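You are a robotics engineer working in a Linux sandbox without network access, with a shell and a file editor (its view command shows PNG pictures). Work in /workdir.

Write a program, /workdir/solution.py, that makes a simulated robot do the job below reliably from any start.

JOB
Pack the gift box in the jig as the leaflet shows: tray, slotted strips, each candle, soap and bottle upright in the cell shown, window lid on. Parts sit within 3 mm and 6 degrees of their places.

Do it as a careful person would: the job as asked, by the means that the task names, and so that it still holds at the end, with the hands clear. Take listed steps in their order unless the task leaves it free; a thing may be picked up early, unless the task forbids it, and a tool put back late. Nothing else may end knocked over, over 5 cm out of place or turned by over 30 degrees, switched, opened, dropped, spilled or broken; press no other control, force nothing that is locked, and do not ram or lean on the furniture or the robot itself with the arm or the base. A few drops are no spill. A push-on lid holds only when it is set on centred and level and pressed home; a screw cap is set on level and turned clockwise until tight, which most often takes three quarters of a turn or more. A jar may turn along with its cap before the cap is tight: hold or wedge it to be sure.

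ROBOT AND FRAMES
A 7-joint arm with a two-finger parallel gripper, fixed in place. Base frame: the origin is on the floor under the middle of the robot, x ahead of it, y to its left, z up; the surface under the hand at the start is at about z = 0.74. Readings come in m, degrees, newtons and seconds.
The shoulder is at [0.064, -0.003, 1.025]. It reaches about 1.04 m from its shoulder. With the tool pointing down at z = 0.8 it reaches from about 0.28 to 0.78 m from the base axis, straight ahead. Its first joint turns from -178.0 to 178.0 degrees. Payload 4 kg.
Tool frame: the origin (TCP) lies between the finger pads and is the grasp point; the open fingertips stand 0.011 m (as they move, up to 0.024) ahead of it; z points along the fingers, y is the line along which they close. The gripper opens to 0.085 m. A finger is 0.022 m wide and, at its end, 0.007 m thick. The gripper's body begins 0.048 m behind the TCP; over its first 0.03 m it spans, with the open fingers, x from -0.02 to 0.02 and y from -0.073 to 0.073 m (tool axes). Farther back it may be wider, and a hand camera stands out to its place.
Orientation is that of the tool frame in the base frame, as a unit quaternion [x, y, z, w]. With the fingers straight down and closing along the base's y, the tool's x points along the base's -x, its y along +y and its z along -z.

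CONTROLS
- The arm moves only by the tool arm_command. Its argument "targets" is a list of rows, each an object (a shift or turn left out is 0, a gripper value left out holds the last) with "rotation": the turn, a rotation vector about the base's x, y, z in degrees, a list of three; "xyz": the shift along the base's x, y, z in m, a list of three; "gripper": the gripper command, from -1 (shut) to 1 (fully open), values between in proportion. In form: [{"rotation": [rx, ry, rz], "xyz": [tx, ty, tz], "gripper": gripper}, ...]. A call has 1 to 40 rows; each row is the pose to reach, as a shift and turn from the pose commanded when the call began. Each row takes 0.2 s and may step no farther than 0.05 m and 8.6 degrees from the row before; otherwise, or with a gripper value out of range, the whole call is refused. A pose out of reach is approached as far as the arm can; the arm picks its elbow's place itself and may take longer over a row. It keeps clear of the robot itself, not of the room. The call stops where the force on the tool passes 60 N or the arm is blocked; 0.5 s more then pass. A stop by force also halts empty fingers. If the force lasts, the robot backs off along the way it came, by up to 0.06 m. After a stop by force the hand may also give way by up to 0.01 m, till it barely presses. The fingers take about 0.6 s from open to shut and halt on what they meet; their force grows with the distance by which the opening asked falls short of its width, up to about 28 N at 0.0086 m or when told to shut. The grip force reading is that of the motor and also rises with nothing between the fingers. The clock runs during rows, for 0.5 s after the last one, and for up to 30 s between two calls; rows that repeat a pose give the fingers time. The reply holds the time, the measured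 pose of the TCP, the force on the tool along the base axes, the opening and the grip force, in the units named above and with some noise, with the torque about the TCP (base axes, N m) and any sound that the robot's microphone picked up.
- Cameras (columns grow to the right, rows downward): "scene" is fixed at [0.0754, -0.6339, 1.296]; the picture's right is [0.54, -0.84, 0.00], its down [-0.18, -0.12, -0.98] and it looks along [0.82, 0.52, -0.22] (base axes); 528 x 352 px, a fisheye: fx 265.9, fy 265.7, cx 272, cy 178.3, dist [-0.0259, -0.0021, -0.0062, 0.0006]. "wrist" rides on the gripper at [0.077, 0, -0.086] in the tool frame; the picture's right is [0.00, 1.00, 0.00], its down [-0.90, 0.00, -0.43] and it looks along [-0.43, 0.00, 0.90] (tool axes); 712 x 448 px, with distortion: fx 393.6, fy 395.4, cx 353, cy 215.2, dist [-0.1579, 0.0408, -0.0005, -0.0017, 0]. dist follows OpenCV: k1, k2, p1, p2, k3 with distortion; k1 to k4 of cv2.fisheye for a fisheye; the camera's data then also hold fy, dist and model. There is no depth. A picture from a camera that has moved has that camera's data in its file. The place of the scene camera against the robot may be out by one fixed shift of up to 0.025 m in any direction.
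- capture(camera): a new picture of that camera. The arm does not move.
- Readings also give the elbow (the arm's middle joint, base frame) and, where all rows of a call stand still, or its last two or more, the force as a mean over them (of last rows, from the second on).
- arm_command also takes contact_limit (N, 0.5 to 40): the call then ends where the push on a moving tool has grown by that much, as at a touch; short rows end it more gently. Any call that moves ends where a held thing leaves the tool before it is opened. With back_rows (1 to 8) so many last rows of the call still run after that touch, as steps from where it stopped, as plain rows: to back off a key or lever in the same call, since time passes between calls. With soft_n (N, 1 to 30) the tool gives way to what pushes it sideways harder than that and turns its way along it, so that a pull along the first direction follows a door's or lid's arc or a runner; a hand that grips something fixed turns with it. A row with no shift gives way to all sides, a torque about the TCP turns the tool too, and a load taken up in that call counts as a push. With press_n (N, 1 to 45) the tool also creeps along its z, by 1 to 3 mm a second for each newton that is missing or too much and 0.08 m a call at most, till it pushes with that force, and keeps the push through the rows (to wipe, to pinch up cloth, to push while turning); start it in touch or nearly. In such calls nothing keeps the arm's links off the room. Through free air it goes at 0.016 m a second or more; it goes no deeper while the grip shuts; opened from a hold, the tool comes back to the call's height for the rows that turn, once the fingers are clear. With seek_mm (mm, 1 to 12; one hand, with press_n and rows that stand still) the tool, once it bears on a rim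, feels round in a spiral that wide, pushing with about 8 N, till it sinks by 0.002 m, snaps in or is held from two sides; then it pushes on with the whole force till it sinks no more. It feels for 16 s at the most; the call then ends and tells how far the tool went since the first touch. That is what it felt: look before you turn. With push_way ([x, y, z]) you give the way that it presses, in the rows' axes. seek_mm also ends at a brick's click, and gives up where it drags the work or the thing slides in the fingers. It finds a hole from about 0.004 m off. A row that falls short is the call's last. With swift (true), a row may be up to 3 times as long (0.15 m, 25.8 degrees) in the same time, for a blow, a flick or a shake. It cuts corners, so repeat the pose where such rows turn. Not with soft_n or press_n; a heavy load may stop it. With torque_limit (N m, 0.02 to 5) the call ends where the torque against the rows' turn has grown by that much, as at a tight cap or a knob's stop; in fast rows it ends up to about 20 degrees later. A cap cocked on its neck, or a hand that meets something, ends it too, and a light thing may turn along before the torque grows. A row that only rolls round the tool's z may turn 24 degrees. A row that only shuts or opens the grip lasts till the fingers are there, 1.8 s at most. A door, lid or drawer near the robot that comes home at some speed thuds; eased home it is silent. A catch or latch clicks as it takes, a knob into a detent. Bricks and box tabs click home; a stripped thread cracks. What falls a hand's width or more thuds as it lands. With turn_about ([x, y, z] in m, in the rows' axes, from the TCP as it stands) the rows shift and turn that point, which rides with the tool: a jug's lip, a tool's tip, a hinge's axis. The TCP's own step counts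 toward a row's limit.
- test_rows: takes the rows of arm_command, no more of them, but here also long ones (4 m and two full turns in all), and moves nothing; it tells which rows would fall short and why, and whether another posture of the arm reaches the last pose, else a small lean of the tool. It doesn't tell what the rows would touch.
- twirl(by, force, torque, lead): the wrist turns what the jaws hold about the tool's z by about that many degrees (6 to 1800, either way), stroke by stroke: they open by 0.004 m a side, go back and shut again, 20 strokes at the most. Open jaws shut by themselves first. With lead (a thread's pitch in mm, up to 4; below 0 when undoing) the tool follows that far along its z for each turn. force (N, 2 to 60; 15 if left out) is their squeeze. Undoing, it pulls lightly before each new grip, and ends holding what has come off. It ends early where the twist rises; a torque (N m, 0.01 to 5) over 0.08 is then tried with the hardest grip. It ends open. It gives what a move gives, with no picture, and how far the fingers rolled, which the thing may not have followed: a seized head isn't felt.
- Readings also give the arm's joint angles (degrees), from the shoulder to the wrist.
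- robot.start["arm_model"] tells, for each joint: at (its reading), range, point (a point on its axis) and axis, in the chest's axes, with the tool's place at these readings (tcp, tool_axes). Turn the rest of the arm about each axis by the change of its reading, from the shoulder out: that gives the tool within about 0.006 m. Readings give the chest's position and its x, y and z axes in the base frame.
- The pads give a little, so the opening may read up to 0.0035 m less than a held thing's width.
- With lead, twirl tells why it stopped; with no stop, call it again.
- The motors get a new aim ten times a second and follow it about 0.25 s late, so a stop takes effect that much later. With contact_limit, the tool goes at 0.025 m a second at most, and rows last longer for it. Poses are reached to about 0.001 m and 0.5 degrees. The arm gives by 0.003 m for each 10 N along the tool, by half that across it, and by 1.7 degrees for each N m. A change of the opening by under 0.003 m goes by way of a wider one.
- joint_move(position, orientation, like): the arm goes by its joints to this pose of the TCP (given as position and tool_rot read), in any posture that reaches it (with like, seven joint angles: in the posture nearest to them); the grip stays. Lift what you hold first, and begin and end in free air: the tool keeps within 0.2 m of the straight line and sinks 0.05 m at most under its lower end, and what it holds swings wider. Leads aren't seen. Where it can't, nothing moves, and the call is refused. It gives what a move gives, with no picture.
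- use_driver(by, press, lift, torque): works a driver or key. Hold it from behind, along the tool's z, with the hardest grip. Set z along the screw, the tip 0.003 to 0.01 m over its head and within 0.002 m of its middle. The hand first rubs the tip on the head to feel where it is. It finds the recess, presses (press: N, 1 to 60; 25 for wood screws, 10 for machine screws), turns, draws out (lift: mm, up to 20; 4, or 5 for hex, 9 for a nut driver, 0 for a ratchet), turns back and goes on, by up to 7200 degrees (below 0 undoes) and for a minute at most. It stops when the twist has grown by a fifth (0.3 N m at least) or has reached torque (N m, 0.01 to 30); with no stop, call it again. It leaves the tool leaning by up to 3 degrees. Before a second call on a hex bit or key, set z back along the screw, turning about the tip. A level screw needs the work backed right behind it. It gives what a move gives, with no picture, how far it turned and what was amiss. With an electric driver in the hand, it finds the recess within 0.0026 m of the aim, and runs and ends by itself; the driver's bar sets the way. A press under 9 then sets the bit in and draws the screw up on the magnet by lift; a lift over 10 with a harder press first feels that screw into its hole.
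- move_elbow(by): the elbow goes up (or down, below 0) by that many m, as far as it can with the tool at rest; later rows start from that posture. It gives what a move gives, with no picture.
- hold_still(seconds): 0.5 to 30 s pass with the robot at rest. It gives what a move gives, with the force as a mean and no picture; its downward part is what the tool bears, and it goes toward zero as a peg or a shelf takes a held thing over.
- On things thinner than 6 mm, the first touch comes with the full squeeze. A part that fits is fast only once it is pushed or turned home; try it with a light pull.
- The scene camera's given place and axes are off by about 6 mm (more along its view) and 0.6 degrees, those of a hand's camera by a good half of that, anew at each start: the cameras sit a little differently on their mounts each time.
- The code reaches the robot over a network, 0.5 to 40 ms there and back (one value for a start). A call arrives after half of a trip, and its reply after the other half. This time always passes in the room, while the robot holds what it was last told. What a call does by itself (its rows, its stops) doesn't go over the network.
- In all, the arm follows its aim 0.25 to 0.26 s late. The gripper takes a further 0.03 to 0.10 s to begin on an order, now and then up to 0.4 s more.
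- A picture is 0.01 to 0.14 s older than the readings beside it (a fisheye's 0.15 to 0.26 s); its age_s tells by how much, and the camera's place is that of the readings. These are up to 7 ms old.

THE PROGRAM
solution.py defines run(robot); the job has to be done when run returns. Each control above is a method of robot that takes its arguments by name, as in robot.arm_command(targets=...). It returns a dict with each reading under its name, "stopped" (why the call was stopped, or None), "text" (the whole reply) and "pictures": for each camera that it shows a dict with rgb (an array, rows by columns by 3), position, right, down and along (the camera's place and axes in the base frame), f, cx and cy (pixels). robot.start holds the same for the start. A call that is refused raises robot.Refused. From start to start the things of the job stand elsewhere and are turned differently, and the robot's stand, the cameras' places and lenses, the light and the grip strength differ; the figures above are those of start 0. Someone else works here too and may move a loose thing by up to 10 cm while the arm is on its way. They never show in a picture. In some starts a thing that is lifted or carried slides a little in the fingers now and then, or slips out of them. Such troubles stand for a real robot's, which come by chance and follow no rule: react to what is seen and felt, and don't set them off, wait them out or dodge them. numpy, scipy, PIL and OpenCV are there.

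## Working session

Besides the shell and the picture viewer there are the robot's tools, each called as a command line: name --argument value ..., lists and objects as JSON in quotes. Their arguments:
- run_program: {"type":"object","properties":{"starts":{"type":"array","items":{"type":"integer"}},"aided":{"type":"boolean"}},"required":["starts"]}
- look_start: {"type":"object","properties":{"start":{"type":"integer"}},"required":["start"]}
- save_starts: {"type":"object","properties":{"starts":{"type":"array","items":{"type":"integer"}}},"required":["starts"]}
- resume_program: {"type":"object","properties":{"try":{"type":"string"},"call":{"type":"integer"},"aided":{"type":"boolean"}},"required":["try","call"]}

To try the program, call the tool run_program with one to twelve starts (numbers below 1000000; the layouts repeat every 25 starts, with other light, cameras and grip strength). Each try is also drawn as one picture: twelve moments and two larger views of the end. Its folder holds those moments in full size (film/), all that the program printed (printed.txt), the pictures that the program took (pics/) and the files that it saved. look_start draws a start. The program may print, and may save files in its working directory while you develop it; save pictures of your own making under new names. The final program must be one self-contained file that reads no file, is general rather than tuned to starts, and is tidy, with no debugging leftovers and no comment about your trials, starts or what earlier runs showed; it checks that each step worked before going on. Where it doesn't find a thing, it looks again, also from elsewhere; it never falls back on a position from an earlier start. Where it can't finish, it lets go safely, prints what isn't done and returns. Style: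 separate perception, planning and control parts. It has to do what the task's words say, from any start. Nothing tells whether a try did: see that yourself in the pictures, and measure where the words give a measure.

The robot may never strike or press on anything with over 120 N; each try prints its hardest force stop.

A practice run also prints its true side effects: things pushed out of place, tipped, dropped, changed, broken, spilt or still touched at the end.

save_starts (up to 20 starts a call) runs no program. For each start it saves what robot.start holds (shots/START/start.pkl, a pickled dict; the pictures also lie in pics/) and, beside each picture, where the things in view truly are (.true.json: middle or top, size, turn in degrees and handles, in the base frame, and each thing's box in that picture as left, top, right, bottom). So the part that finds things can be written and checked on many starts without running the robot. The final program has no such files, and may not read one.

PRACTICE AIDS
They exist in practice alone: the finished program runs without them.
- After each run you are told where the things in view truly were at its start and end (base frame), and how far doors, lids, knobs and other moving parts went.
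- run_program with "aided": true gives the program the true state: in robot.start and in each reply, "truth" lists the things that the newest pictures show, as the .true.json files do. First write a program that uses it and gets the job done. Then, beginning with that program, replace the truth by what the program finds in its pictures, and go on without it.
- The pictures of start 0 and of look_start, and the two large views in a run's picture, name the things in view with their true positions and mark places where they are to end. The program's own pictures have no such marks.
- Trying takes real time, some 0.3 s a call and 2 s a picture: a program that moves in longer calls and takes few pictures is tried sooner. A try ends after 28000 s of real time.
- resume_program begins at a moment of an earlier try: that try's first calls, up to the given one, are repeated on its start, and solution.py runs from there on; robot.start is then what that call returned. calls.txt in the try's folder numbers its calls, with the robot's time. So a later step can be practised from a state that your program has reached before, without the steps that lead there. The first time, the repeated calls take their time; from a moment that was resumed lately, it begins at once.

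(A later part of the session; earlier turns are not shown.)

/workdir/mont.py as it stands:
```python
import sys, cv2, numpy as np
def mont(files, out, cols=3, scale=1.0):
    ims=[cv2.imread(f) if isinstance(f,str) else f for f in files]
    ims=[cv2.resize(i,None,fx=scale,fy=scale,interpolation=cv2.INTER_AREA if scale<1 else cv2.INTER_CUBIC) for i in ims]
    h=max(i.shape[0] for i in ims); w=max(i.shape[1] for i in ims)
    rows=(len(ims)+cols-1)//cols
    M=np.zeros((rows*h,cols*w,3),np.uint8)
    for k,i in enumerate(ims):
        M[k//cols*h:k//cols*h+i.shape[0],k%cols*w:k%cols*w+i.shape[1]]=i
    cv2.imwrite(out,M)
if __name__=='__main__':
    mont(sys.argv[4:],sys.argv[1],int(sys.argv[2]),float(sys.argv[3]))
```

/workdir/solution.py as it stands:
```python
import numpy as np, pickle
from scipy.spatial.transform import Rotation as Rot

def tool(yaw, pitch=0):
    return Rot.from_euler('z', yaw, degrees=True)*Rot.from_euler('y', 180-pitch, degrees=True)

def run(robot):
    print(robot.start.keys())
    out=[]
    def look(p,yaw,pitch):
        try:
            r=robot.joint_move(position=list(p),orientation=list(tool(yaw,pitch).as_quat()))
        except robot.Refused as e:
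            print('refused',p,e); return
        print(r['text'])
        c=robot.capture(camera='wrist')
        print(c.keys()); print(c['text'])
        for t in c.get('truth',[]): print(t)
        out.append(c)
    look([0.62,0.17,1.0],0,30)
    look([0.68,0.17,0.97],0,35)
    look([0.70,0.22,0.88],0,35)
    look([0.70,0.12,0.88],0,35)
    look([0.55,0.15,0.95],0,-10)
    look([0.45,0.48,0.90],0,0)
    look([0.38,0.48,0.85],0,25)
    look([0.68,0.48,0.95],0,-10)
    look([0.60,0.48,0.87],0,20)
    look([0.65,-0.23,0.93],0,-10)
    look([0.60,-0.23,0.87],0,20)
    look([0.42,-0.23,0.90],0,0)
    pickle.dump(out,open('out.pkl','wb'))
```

View /workdir/v/a.png

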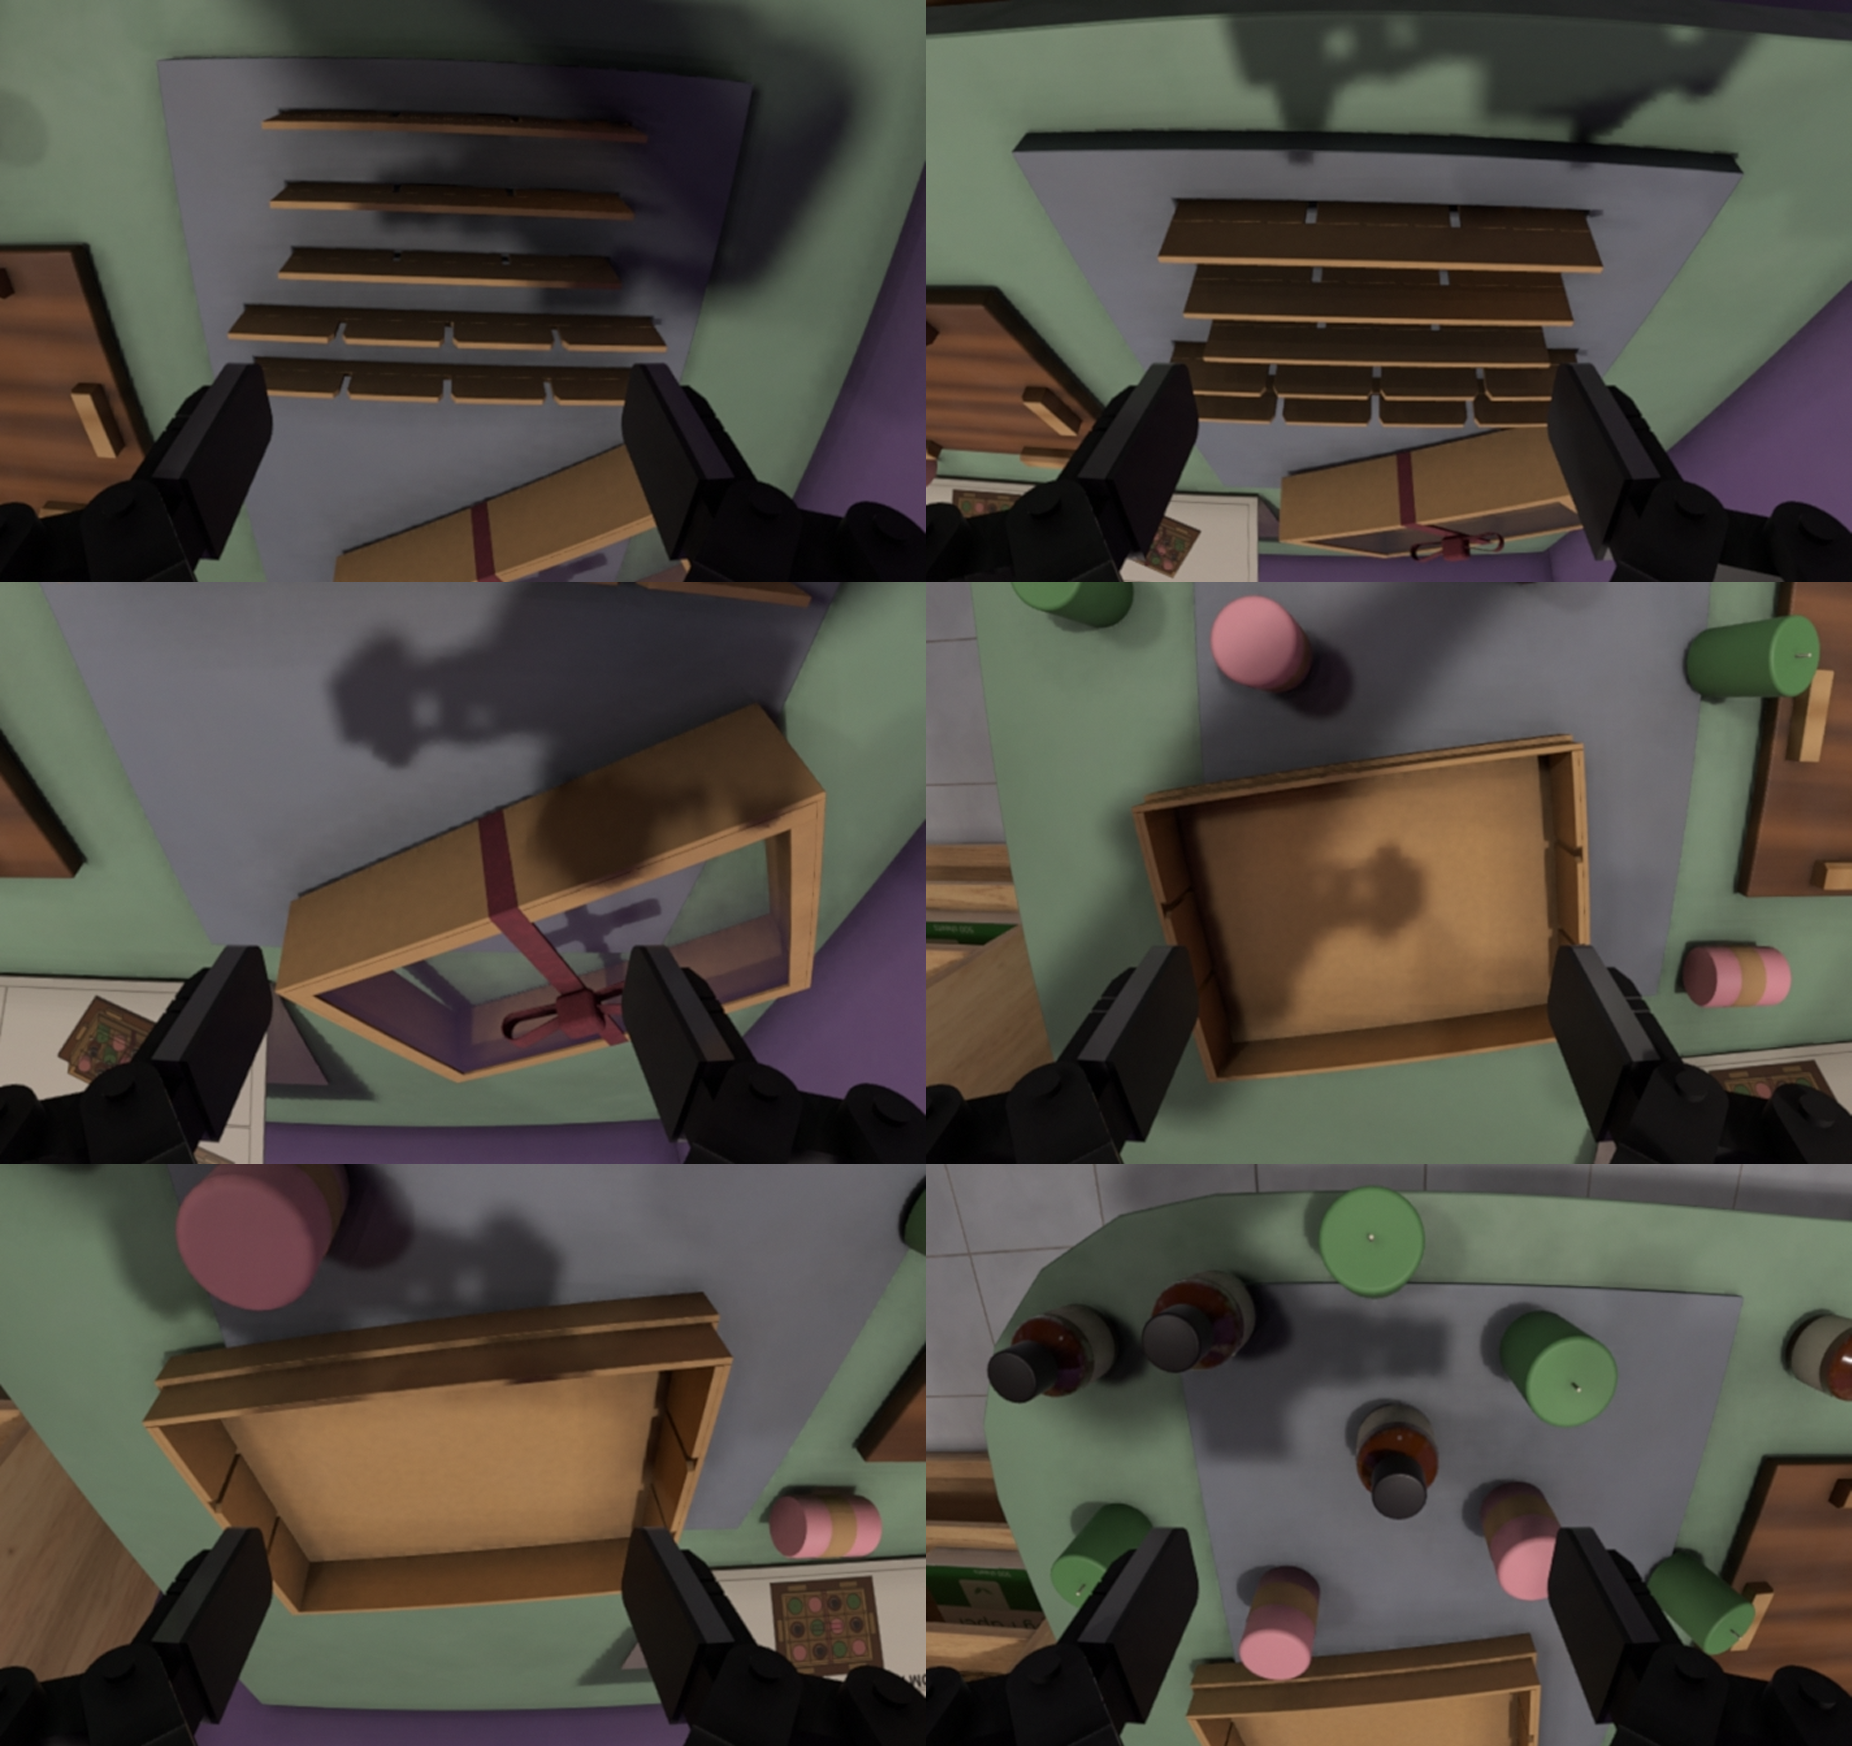

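View /workdir/v/b.png

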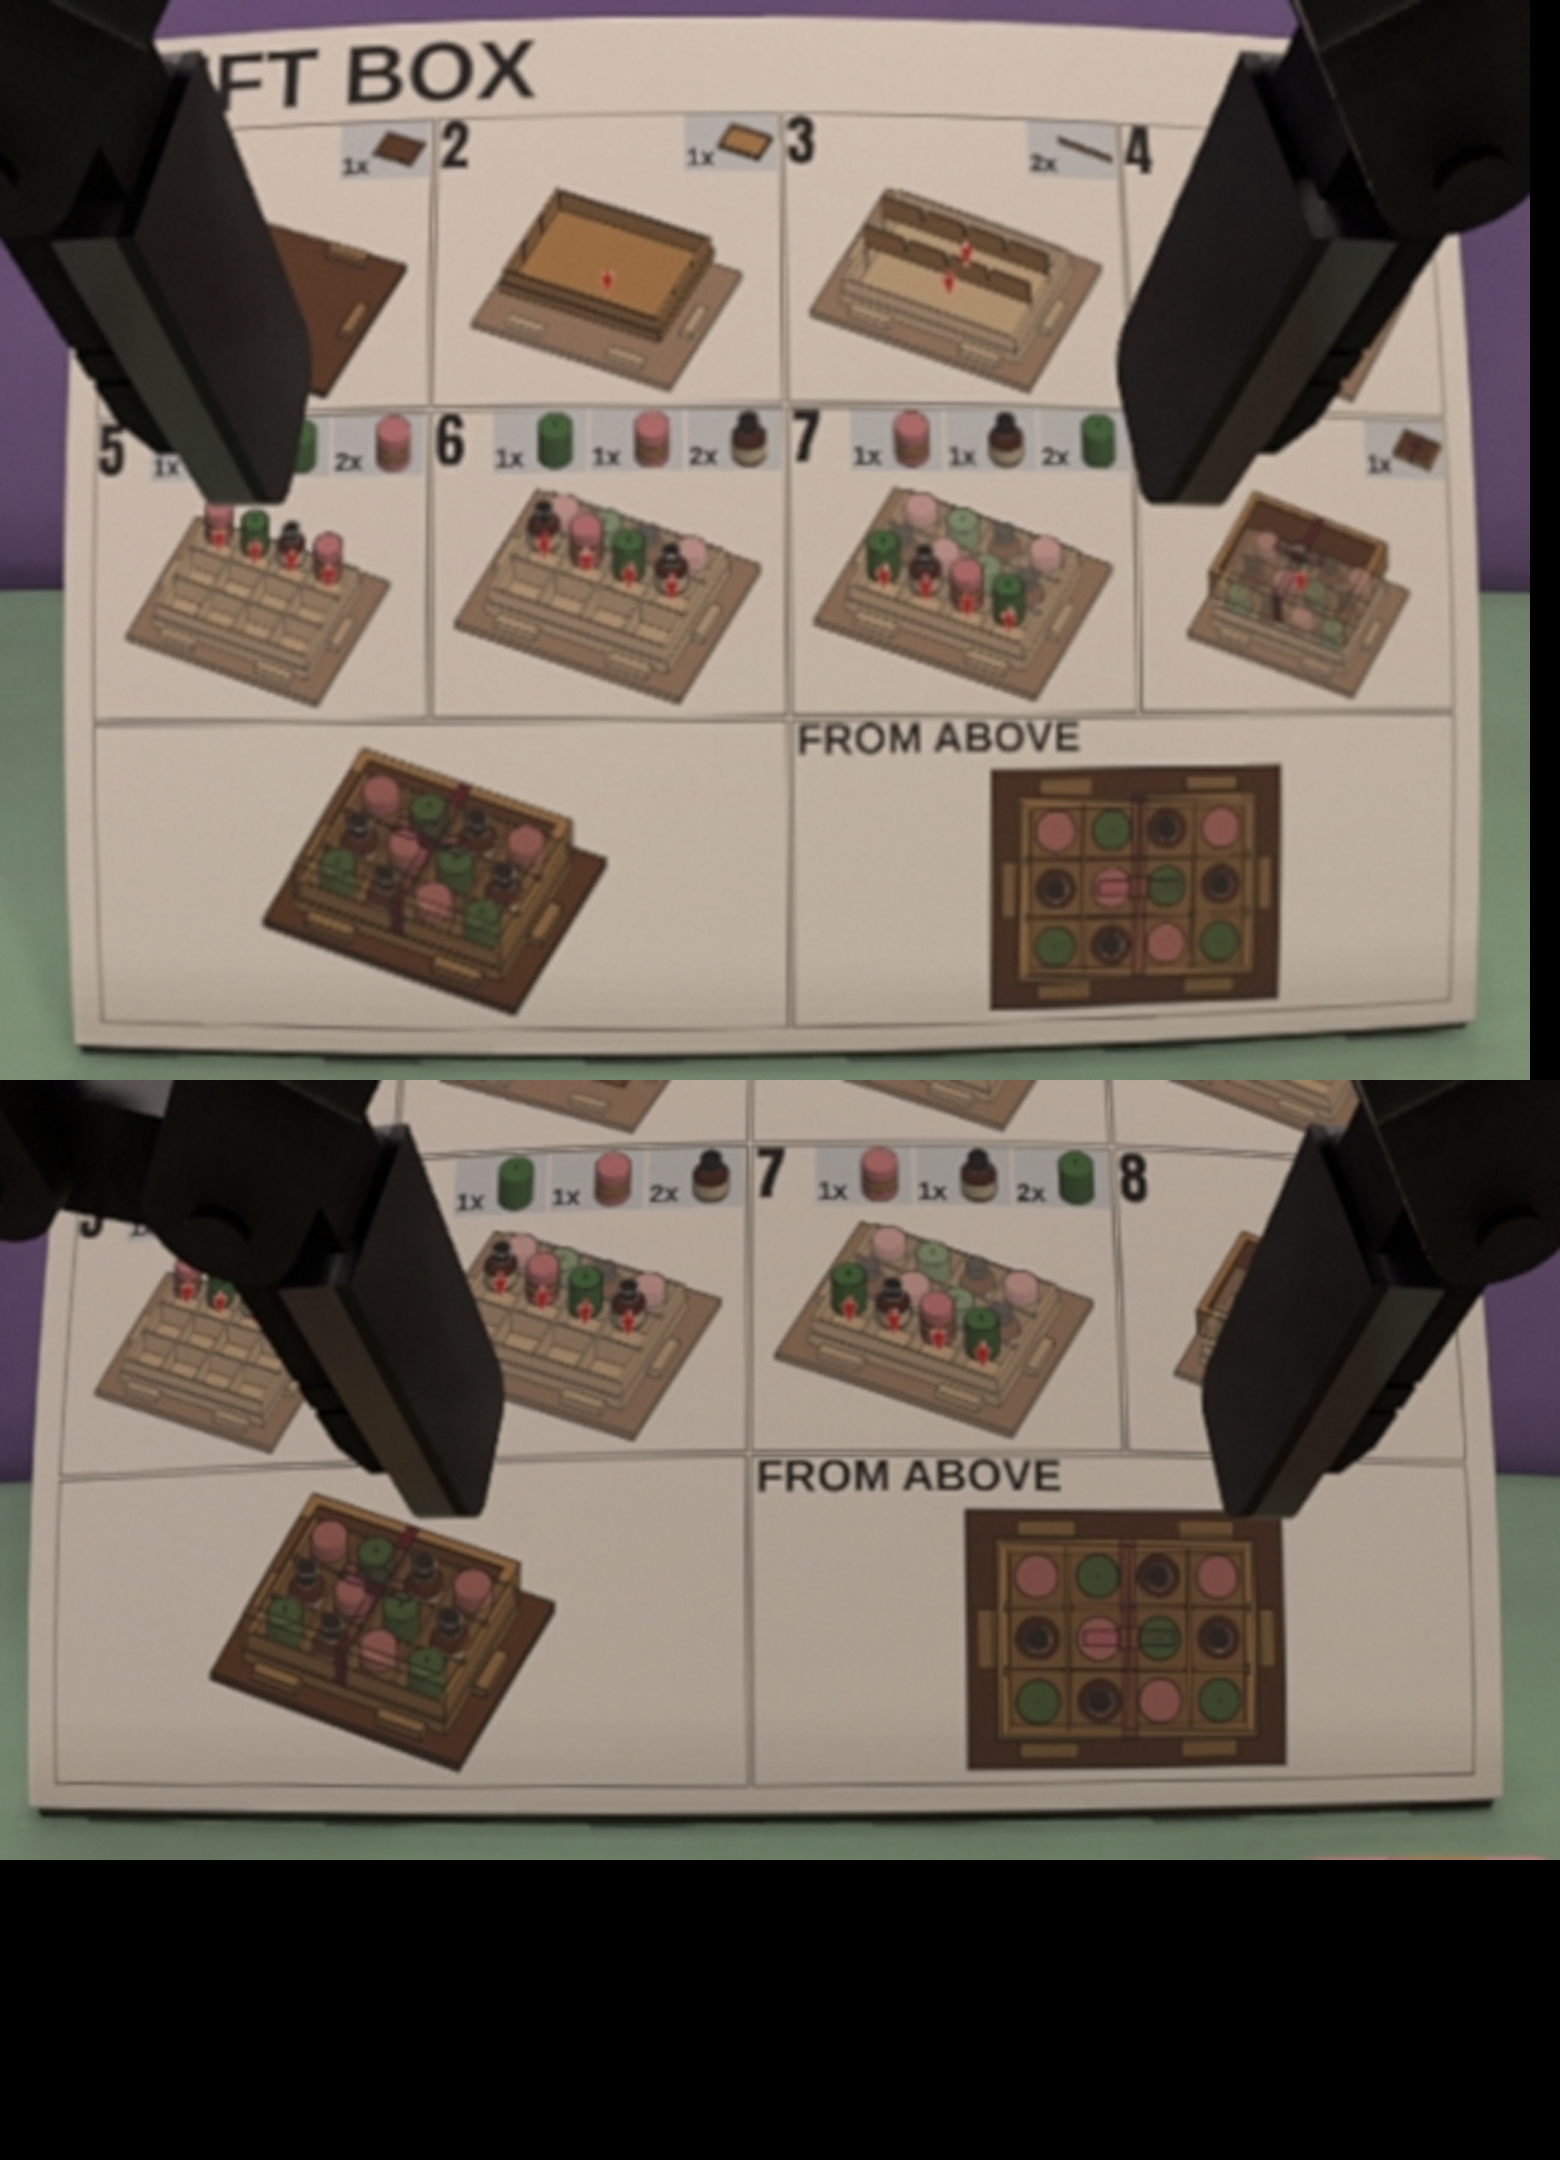

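```bash
cd /workdir; cat > kin.py <<'E'
import numpy as np, pickle
from scipy.spatial.transform import Rotation as Rot
class Kin:
    def __init__(s, start):
        m=start['arm_model']; c=np.array(start['chest position'])
        s.at=np.radians(m['at']); s.lim=np.radians(m['range']); s.pt=np.array(m['point'])+c
        s.ax=np.array(m['axis']); s.ax/=np.linalg.norm(s.ax,axis=1)[:,None]
        s.tcp=np.array(m['tcp'])+c; s.R=np.array(m['tool_axes']).T
    def fk(s,q):
        R=np.eye(3); t=np.zeros(3); P=[];A=[]
        for k in range(7):
            p=R@s.pt[k]+t; a=R@s.ax[k]; P.append(p);A.append(a)
            Q=Rot.from_rotvec(a*(q[k]-s.at[k])).as_matrix()
            R=Q@R; t=Q@(t-p)+p
        return R@s.tcp+t, R@s.R, np.array(P), np.array(A)
    def ik(s,p,R,q0,n=100):
        q=q0.copy()
        for i in range(n):
            x,M,P,A=s.fk(q)
            e=np.r_[p-x,0.3*Rot.from_matrix(R@M.T).as_rotvec()]
            if np.linalg.norm(e)<1e-4: break
            J=np.vstack([np.cross(A,x-P).T,0.3*A.T])
            dq=J.T@np.linalg.solve(J@J.T+1e-4*np.eye(6),e)
            dq*=min(1,0.3/np.abs(dq).max())
            q=np.clip(q+dq,s.lim[:,0],s.lim[:,1])
        return q,np.linalg.norm(e)
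if __name__=='__main__':
    d=pickle.load(open('shots/0/start.pkl','rb')); K=Kin(d)
    np.set_printoptions(precision=4,suppress=True)
    print(K.fk(np.zeros(7)))
    for z in (0.78,0.82,0.9,1.0):
      for pitch in (-20,-10,0,10,20,30,45,60,90):
        ok=[]
        for r in np.arange(0.2,1.15,0.01):
            R=Rot.from_euler('y',180-pitch,degrees=True).as_matrix()
            q,e=K.ik(np.array([r,0,z]),R,np.radians([0,30,0,70,0,70,170]),60)
            if e<1e-3: ok.append(r)
        print(z,pitch,round(min(ok),2),round(max(ok),2))
E
python3 kin.py
```

```text
(array([0.06  , 0.0012, 2.0693]), array([[-1.    , -0.0001, -0.0001],
       [ 0.0001, -1.    ,  0.0001],
       [-0.0001,  0.0001,  1.    ]]), array([[ 0.06  , -0.0001,  0.8963],
       [ 0.06  , -0.0054,  1.0247],
       [ 0.06  , -0.0119,  1.235 ],
       [ 0.06  , -0.0055,  1.4455],
       [ 0.0599,  0.0009,  1.6539],
       [ 0.06  ,  0.0011,  1.7598],
       [ 0.06  ,  0.0013,  1.9272]]), array([[ 0.    ,  0.    ,  1.    ],
       [-0.    ,  1.    ,  0.    ],
       [ 0.0001, -0.0001, -1.    ],
       [-0.    ,  1.    , -0.    ],
       [ 0.0001, -0.0001, -1.    ],
       [-0.    ,  1.    , -0.0001],
       [ 0.0001, -0.0001, -1.    ]]))
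0.78 -20 0.2 0.65
0.78 -10 0.25 0.7
0.78 0 0.3 0.75
0.78 10 0.35 0.81
0.78 20 0.41 0.87
0.78 30 0.46 0.92
0.78 45 0.53 1.0
0.78 60 0.56 1.05
0.78 90 0.42 1.05
0.82 -20 0.2 0.65
0.82 -10 0.23 0.69
0.82 0 0.28 0.74
0.82 10 0.34 0.8
0.82 20 0.4 0.86
0.82 30 0.45 0.92
0.82 45 0.53 0.99
0.82 60 0.57 1.05
0.82 90 0.51 1.07
0.9 -20 0.25 0.63
0.9 -10 0.31 0.68
0.9 0 0.35 0.73
0.9 10 0.38 0.78
0.9 20 0.39 0.84
0.9 30 0.42 0.9
0.9 45 0.51 0.98
0.9 60 0.58 1.05
0.9 90 0.62 1.09
1.0 -20 0.35 0.6
1.0 -10 0.41 0.64
1.0 0 0.2 0.69
1.0 10 0.2 0.74
1.0 20 0.2 0.8
1.0 30 0.2 0.87
1.0 45 0.43 0.96
1.0 60 0.54 1.03
1.0 90 0.62 1.1
```

```bash
cd /workdir; cat > base0.py <<'E'
import numpy as np, pickle, time
from scipy.spatial.transform import Rotation as Rot
np.set_printoptions(precision=4,suppress=True,linewidth=150)
def Rz(a): return Rot.from_euler('z',a,degrees=True).as_matrix()
def Ry(a): return Rot.from_euler('y',a,degrees=True).as_matrix()
def Rx(a): return Rot.from_euler('x',a,degrees=True).as_matrix()
def tool(yaw,pitch=0):
    "yaw: direction of tool x (camera side); pitch>0: camera looks more level"
    return Rz(yaw)@Ry(pitch)@Rx(180)
CAM=np.array([0.077,0,-0.086]); ALONG=np.array([-0.43,0,0.903])
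class Kin:
    def __init__(s, start):
        m=start['arm_model']; c=np.array(start['chest position'])
        s.at=np.radians(m['at']); s.lim=np.radians(m['range']); s.pt=np.array(m['point'])+c
        s.ax=np.array(m['axis']); s.ax/=np.linalg.norm(s.ax,axis=1)[:,None]
        s.tcp=np.array(m['tcp'])+c; s.R=np.array(m['tool_axes']).T
    def fk(s,q):
        R=np.eye(3); t=np.zeros(3); P=[];A=[]
        for k in range(7):
            p=R@s.pt[k]+t; a=R@s.ax[k]; P.append(p);A.append(a)
            Q=Rot.from_rotvec(a*(q[k]-s.at[k])).as_matrix()
            R=Q@R; t=Q@(t-p)+p
        return R@s.tcp+t, R@s.R, np.array(P), np.array(A)
    def ik(s,p,R,n=80):
        az=np.arctan2(p[1],p[0]-0.06); best=None
        for q7 in (0,2,-2):
            q=np.array([az,0.6,0,1.3,0,1.2,q7])
            for i in range(n):
                x,M,P,A=s.fk(q)
                e=np.r_[p-x,0.3*Rot.from_matrix(R@M.T).as_rotvec()]
                if np.linalg.norm(e)<1e-4: return q
                J=np.vstack([np.cross(A,x-P).T,0.3*A.T]); J[:,2]*=0.2
                dq=J.T@np.linalg.solve(J@J.T+1e-4*np.eye(6),e); dq[2]*=0.2
                dq*=min(1,0.3/np.abs(dq).max())
                q=np.clip(q+dq,s.lim[:,0]+0.03,s.lim[:,1]-0.03)
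        return None
class Arm:
    def __init__(s,robot):
        s.r=robot; s.K=Kin(robot.start); s.upd(robot.start); s.shots=[]
    def upd(s,r):
        s.last=r; s.p=np.array(r['position']); s.R=Rot.from_quat(r['tool_rot']).as_matrix(); s.q=np.array(r['joint angles']); s.w=r['gripper_width']; return r
    def jm(s,p,R):
        q=s.K.ik(np.array(p),R)
        if q is None: print('no ik',p); return False
        try: s.upd(s.r.joint_move(position=list(map(float,p)),orientation=list(Rot.from_matrix(R).as_quat()),like=list(np.degrees(q))))
        except s.r.Refused as e: print('refused',p,e); return False
        return True
    def lin(s,p,R=None,g=None,step=0.04,**kw):
        d=np.array(p)-s.p; w=np.zeros(3) if R is None else Rot.from_matrix(R@s.R.T).as_rotvec(degrees=True)
        n=int(max(1,np.ceil(np.linalg.norm(d)/step),np.ceil(np.linalg.norm(w)/8)))
        rows=[dict(xyz=list(d*k/n),rotation=list(w*k/n)) for k in range(1,n+1)]
        if g is not None:
            for r in rows: r['gripper']=g
        return s.upd(s.r.arm_command(targets=rows,**kw))
    def grip(s,w):
        return s.upd(s.r.arm_command(targets=[dict(gripper=float(np.clip(w/0.0425-1,-1,1)))]*2))
    def shot(s,tag='',cam='wrist'):
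        c=s.r.capture(camera=cam)['pictures'][cam]; c=dict(c); c.update(tag=tag,tp=s.p.copy(),tR=s.R.copy(),w=s.w); s.shots.append(c); return c
    def view(s,t,dist,yaw,pitch,tag='',up=0.2):
        R=tool(yaw,pitch); a=ALONG+up*np.array([0.903,0,0.43]); a/=np.linalg.norm(a)
        p=np.array(t)-R@a*dist-R@CAM
        if p[2]<0.84: print('low',p); return
        hi=max(p[2],s.p[2],0.93)
        if s.p[2]<hi-0.01: s.lin([s.p[0],s.p[1],hi])
        if s.jm([p[0],p[1],hi],R):
            if hi>p[2]+0.001: s.lin(p,R)
            return s.shot(tag)
    def save(s): pickle.dump(s.shots,open('shots.pkl','wb'))
E
cat base0.py > solution.py; cat >> solution.py <<'E'
def run(robot):
    A=Arm(robot)
    t=time.time(); r=A.lin(A.p+[0,0,-0.02]); print('lin',time.time()-t,r.keys(),r['text'],list(r.get('pictures',{})))
    t=time.time(); A.shot('x'); print('shot',time.time()-t)
    J=[0.555,0.13,0.755]
    for yaw,pitch,d in [(0,0,0.33),(90,0,0.33),(-90,0,0.33),(160,0,0.33),(0,-12,0.27),(0,25,0.25),(90,25,0.25),(-90,25,0.25),(165,25,0.25)]:
        A.view(J,d,yaw,pitch,'jig'); print(A.p,A.q)
    T=[0.694,-0.23,0.77]
    for yaw,pitch,d in [(8,-12,0.27),(98,0,0.25),(-82,0,0.25),(188,5,0.28),(98,25,0.22),(-82,25,0.22),(188,30,0.22)]:
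        A.view(T,d,yaw,pitch,'tray'); print(A.p,A.q)
    S=[0.47,0.48,0.77]
    for yaw,pitch,d in [(0,-10,0.24),(0,25,0.22),(90,0,0.24),(-90,0,0.24),(180,25,0.22),(180,0,0.24)]:
        A.view(S,d,yaw,pitch,'strips'); print(A.p,A.q)
    L=[0.70,0.48,0.80]
    for yaw,pitch,d in [(0,-25,0.26),(180,20,0.26),(-90,20,0.22),(-140,30,0.2),(180,35,0.2)]:
        A.view(L,d,yaw,pitch,'lid'); print(A.p,A.q)
    A.save()
E
```

```text
(no output)
```

run_program --starts '[0]'

```text
start 0: the program ran to its end; ended at 229 s after 81 calls; force stops 0; side effects: none; picture: runs/005_start0/film.png
truly, at the start (base frame, m): kraft tray middle [0.694, -0.23, 0.766], turned -82.0 degrees; long strip middle [0.505, 0.479, 0.762], turned -92.0 degrees; long strip middle [0.538, 0.478, 0.762], turned -92.0 degrees; short strip middle [0.406, 0.482, 0.762], turned -92.0 degrees; short strip middle [0.439, 0.481, 0.762], turned -92.0 degrees; short strip middle [0.472, 0.48, 0.762], turned -92.0 degrees; green candle middle [0.552, -0.036, 0.77], turned 55.0 degrees; oil bottle middle [0.39, -0.304, 0.776], turned -119.0 degrees; pink soap middle [0.499, -0.154, 0.773], turned 57.0 degrees; green candle middle [0.518, -0.381, 0.766], turned -50.0 degrees; oil bottle middle [0.454, -0.22, 0.776], turned -3.0 degrees; pink soap middle [0.397, 0.216, 0.767], turned 58.0 degrees; green candle middle [0.361, -0.231, 0.769], turned -121.0 degrees; oil bottle middle [0.404, -0.378, 0.77], turned 72.0 degrees; pink soap middle [0.738, -0.001, 0.759], turned 179.0 degrees; green candle middle [0.408, -0.152, 0.772], turned -90.0 degrees
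truly, at the end (base frame, m): kraft tray middle [0.694, -0.23, 0.766], turned -82.0 degrees; long strip middle [0.505, 0.479, 0.762], turned -92.0 degrees; long strip middle [0.538, 0.478, 0.762], turned -92.0 degrees; short strip middle [0.406, 0.482, 0.762], turned -92.0 degrees; short strip middle [0.439, 0.481, 0.762], turned -92.0 degrees; short strip middle [0.472, 0.48, 0.762], turned -92.0 degrees; green candle middle [0.552, -0.036, 0.77], turned 55.0 degrees; oil bottle middle [0.39, -0.304, 0.776], turned -119.0 degrees; pink soap middle [0.499, -0.154, 0.773], turned 57.0 degrees; green candle middle [0.518, -0.381, 0.766], turned -50.0 degrees; oil bottle middle [0.454, -0.22, 0.776], turned -3.0 degrees; pink soap middle [0.397, 0.216, 0.767], turned 58.0 degrees; green candle middle [0.361, -0.231, 0.769], turned -121.0 degrees; oil bottle middle [0.404, -0.378, 0.77], turned 72.0 degrees; pink soap middle [0.738, -0.001, 0.759], turned 179.0 degrees; green candle middle [0.408, -0.152, 0.772], turned -90.0 degrees
pictures']) time: 0.7
position: [0.3499, 0.3501, 1.0471]
tool_rot: [0.0, 1.0, 0.0, 0.0]
wrist_force: [0.4, 0.0, 0.0]
moment: [0.0, 0.04, 0.03]
gripper_width: 0.0853
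grasp_force: 0.0
joint angles: [50.1, 20.4, -0.1, 81.1, 0.0, 78.5, 129.7]
elbow: [0.1566, 0.1068, 1.4218]
joints allow a turn about the tool's z of: [360.0, -50.0]
chest position: [-0.0, -0.0001, 1.0247]
chest axes: [[1.0, 0.0, 0.0], [0.0, 1.0, 0.0], [0.0, 0.0, 1.0]] []
shot 1.3670427799224854
[0.5577 0.1294 0.9896] [ 14.6  30.4   0.4  76.   -0.2  73.6 -14.3]
[0.5551 0.1335 0.9897] [13.9 30.2 -1.9 76.4  1.1 73.4 74.2]
[0.5552 0.1267 0.9895] [  16.7   29.8    4.2   77.    -2.3   73.2 -102.1]
[0.5514 0.1315 0.9897] [ 12.6  29.6  -3.5  77.4   1.6  72.9 143.7]
[0.5096 0.128  0.9247] [ 18.7  21.6   0.6 105.1   5.4  42.2 -22.2]
[0.6074 0.1304 0.9053] [ 10.4  64.2  -1.7  30.   -3.6 110.6 -12. ]
[0.5549 0.1823 0.9025] [31.5 46.1 -1.3 69.2 22.1 79.9 50.7]
[0.5541 0.0783 0.9031] [ -4.6  35.3   2.4  90.6 -30.   61.1 -67.1]
[0.5051 0.1428 0.9041] [ 29.6  21.2   1.1 116.5  36.6  28.5 106.1]
[ 0.6473 -0.2368  0.9391] [-25.6  41.7  -0.7  66.2  -6.7  62.3  35.7]
[ 0.6963 -0.2453  0.9269] [-22.   61.1  -3.7  27.6   3.2  91.4 118.2]
[ 0.6924 -0.2138  0.9256] [-18.   57.2   3.1  36.   -2.6  86.9 -62.1]
[ 0.6864 -0.2314  0.9561] [ -19.9   51.4    5.    42.8   -6.6   81.5 -148.1]
[ 0.6916 -0.199   0.8939] [-7.6 51.  -2.3 60.4 28.6 65.4 93.1]
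no ik [np.float64(0.698561663685378), np.float64(-0.26245792367063825), 0.93]
[ 0.691  -0.1991  0.9302] [-7.9 49.  -2.9 57.5 28.  69.7 95.4]
[ 0.6494 -0.2349  0.8921] [ -30.6   38.1    0.2   90.5  -36.5   32.3 -113.2]
[0.4267 0.4797 0.9141] [ 57.4  42.1   1.   70.    9.   62.7 -60.6]
no ik [np.float64(0.5027769062693151), np.float64(0.48), 0.93]
[0.4278 0.4804 0.927 ] [ 57.3  41.5   0.9  68.5   8.9  64.8 -60.2]
[0.47   0.4619 0.9164] [47.2 48.2 -2.3 56.4  1.5 75.4 41.2]
[0.4698 0.4996 0.9181] [  52.2   52.8    4.8   46.7   -3.9   80.5 -138.9]
[0.4369 0.4812 0.8962] [61.7 40.6 -1.7 81.6 30.9 49.9 98.6]
[0.4891 0.4794 0.9159] [ 46.3  52.8  -4.8  47.4   3.8  79.9 130.1]
[0.6176 0.4796 0.945 ] [ 49.3  52.4   2.8  47.8  18.1  63.9 -53.5]
[0.6556 0.4799 0.9608] [ 43.3  62.3  -5.5  22.2  19.   81.3 133.9]
no ik [np.float64(0.7), np.float64(0.4582597123666932), np.float64(0.9608)]
[0.6556 0.4799 0.9608] [ 43.3  62.3  -5.5  22.2  19.   81.3 133.9]
[0.6765 0.4613 0.9076] [  41.6   50.6   13.    61.7  -19.3   39.7 -164.6]
[0.6617 0.4823 0.9043] [ 47.8  55.6  -2.1  53.9  35.7  51.6 113.8]
```

```bash
cd /workdir; ls runs; cat runs/005*/printed.txt
```

```text
002_start1
004_start0
005_start0
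lin 0.7297341823577881 dict_keys(['stopped', 'text', 'time', 'position', 'tool_rot', 'wrist_force', 'moment', 'gripper_width', 'grasp_force', 'joint angles', 'elbow', "joints allow a turn about the tool's z of", 'chest position', 'chest axes', 'pictures']) time: 0.7
position: [0.3499, 0.3501, 1.0471]
tool_rot: [0.0, 1.0, 0.0, 0.0]
wrist_force: [0.4, 0.0, 0.0]
moment: [0.0, 0.04, 0.03]
gripper_width: 0.0853
grasp_force: 0.0
joint angles: [50.1, 20.4, -0.1, 81.1, 0.0, 78.5, 129.7]
elbow: [0.1566, 0.1068, 1.4218]
joints allow a turn about the tool's z of: [360.0, -50.0]
chest position: [-0.0, -0.0001, 1.0247]
chest axes: [[1.0, 0.0, 0.0], [0.0, 1.0, 0.0], [0.0, 0.0, 1.0]] []
shot 1.3670427799224854
[0.5577 0.1294 0.9896] [ 14.6  30.4   0.4  76.   -0.2  73.6 -14.3]
[0.5551 0.1335 0.9897] [13.9 30.2 -1.9 76.4  1.1 73.4 74.2]
[0.5552 0.1267 0.9895] [  16.7   29.8    4.2   77.    -2.3   73.2 -102.1]
[0.5514 0.1315 0.9897] [ 12.6  29.6  -3.5  77.4   1.6  72.9 143.7]
[0.5096 0.128  0.9247] [ 18.7  21.6   0.6 105.1   5.4  42.2 -22.2]
[0.6074 0.1304 0.9053] [ 10.4  64.2  -1.7  30.   -3.6 110.6 -12. ]
[0.5549 0.1823 0.9025] [31.5 46.1 -1.3 69.2 22.1 79.9 50.7]
[0.5541 0.0783 0.9031] [ -4.6  35.3   2.4  90.6 -30.   61.1 -67.1]
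[0.5051 0.1428 0.9041] [ 29.6  21.2   1.1 116.5  36.6  28.5 106.1]
[ 0.6473 -0.2368  0.9391] [-25.6  41.7  -0.7  66.2  -6.7  62.3  35.7]
[ 0.6963 -0.2453  0.9269] [-22.   61.1  -3.7  27.6   3.2  91.4 118.2]
[ 0.6924 -0.2138  0.9256] [-18.   57.2   3.1  36.   -2.6  86.9 -62.1]
[ 0.6864 -0.2314  0.9561] [ -19.9   51.4    5.    42.8   -6.6   81.5 -148.1]
[ 0.6916 -0.199   0.8939] [-7.6 51.  -2.3 60.4 28.6 65.4 93.1]
no ik [np.float64(0.698561663685378), np.float64(-0.26245792367063825), 0.93]
[ 0.691  -0.1991  0.9302] [-7.9 49.  -2.9 57.5 28.  69.7 95.4]
[ 0.6494 -0.2349  0.8921] [ -30.6   38.1    0.2   90.5  -36.5   32.3 -113.2]
[0.4267 0.4797 0.9141] [ 57.4  42.1   1.   70.    9.   62.7 -60.6]
no ik [np.float64(0.5027769062693151), np.float64(0.48), 0.93]
[0.4278 0.4804 0.927 ] [ 57.3  41.5   0.9  68.5   8.9  64.8 -60.2]
[0.47   0.4619 0.9164] [47.2 48.2 -2.3 56.4  1.5 75.4 41.2]
[0.4698 0.4996 0.9181] [  52.2   52.8    4.8   46.7   -3.9   80.5 -138.9]
[0.4369 0.4812 0.8962] [61.7 40.6 -1.7 81.6 30.9 49.9 98.6]
[0.4891 0.4794 0.9159] [ 46.3  52.8  -4.8  47.4   3.8  79.9 130.1]
[0.6176 0.4796 0.945 ] [ 49.3  52.4   2.8  47.8  18.1  63.9 -53.5]
[0.6556 0.4799 0.9608] [ 43.3  62.3  -5.5  22.2  19.   81.3 133.9]
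no ik [np.float64(0.7), np.float64(0.4582597123666932), np.float64(0.9608)]
[0.6556 0.4799 0.9608] [ 43.3  62.3  -5.5  22.2  19.   81.3 133.9]
[0.6765 0.4613 0.9076] [  41.6   50.6   13.    61.7  -19.3   39.7 -164.6]
[0.6617 0.4823 0.9043] [ 47.8  55.6  -2.1  53.9  35.7  51.6 113.8]
```

```bash
cd /workdir; cat > ld.py <<'E'
import pickle, cv2, numpy as np, glob
from mont import mont
def load(run): 
    d=glob.glob(f'/workdir/runs/{run:03d}_*')[0]
    return pickle.load(open(d+'/shots.pkl','rb'))
def bgr(s): return np.ascontiguousarray(s['rgb'][...,::-1])
def lab(im,t):
    im=im.copy(); cv2.putText(im,str(t),(5,22),0,0.7,(0,255,255),2); return im
E
python3 -c "
from ld import *
S=load(5)
print([(i,s['tag']) for i,s in enumerate(S)])
mont([lab(bgr(s),i) for i,s in enumerate(S)][1:16],'v/a.png',3,0.92)
mont([lab(bgr(s),i) for i,s in enumerate(S)][16:],'v/b.png',3,0.92)
"
```

```text
[(0, 'x'), (1, 'jig'), (2, 'jig'), (3, 'jig'), (4, 'jig'), (5, 'jig'), (6, 'jig'), (7, 'jig'), (8, 'jig'), (9, 'jig'), (10, 'tray'), (11, 'tray'), (12, 'tray'), (13, 'tray'), (14, 'tray'), (15, 'tray'), (16, 'strips'), (17, 'strips'), (18, 'strips'), (19, 'strips'), (20, 'strips'), (21, 'lid'), (22, 'lid'), (23, 'lid'), (24, 'lid')]
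```

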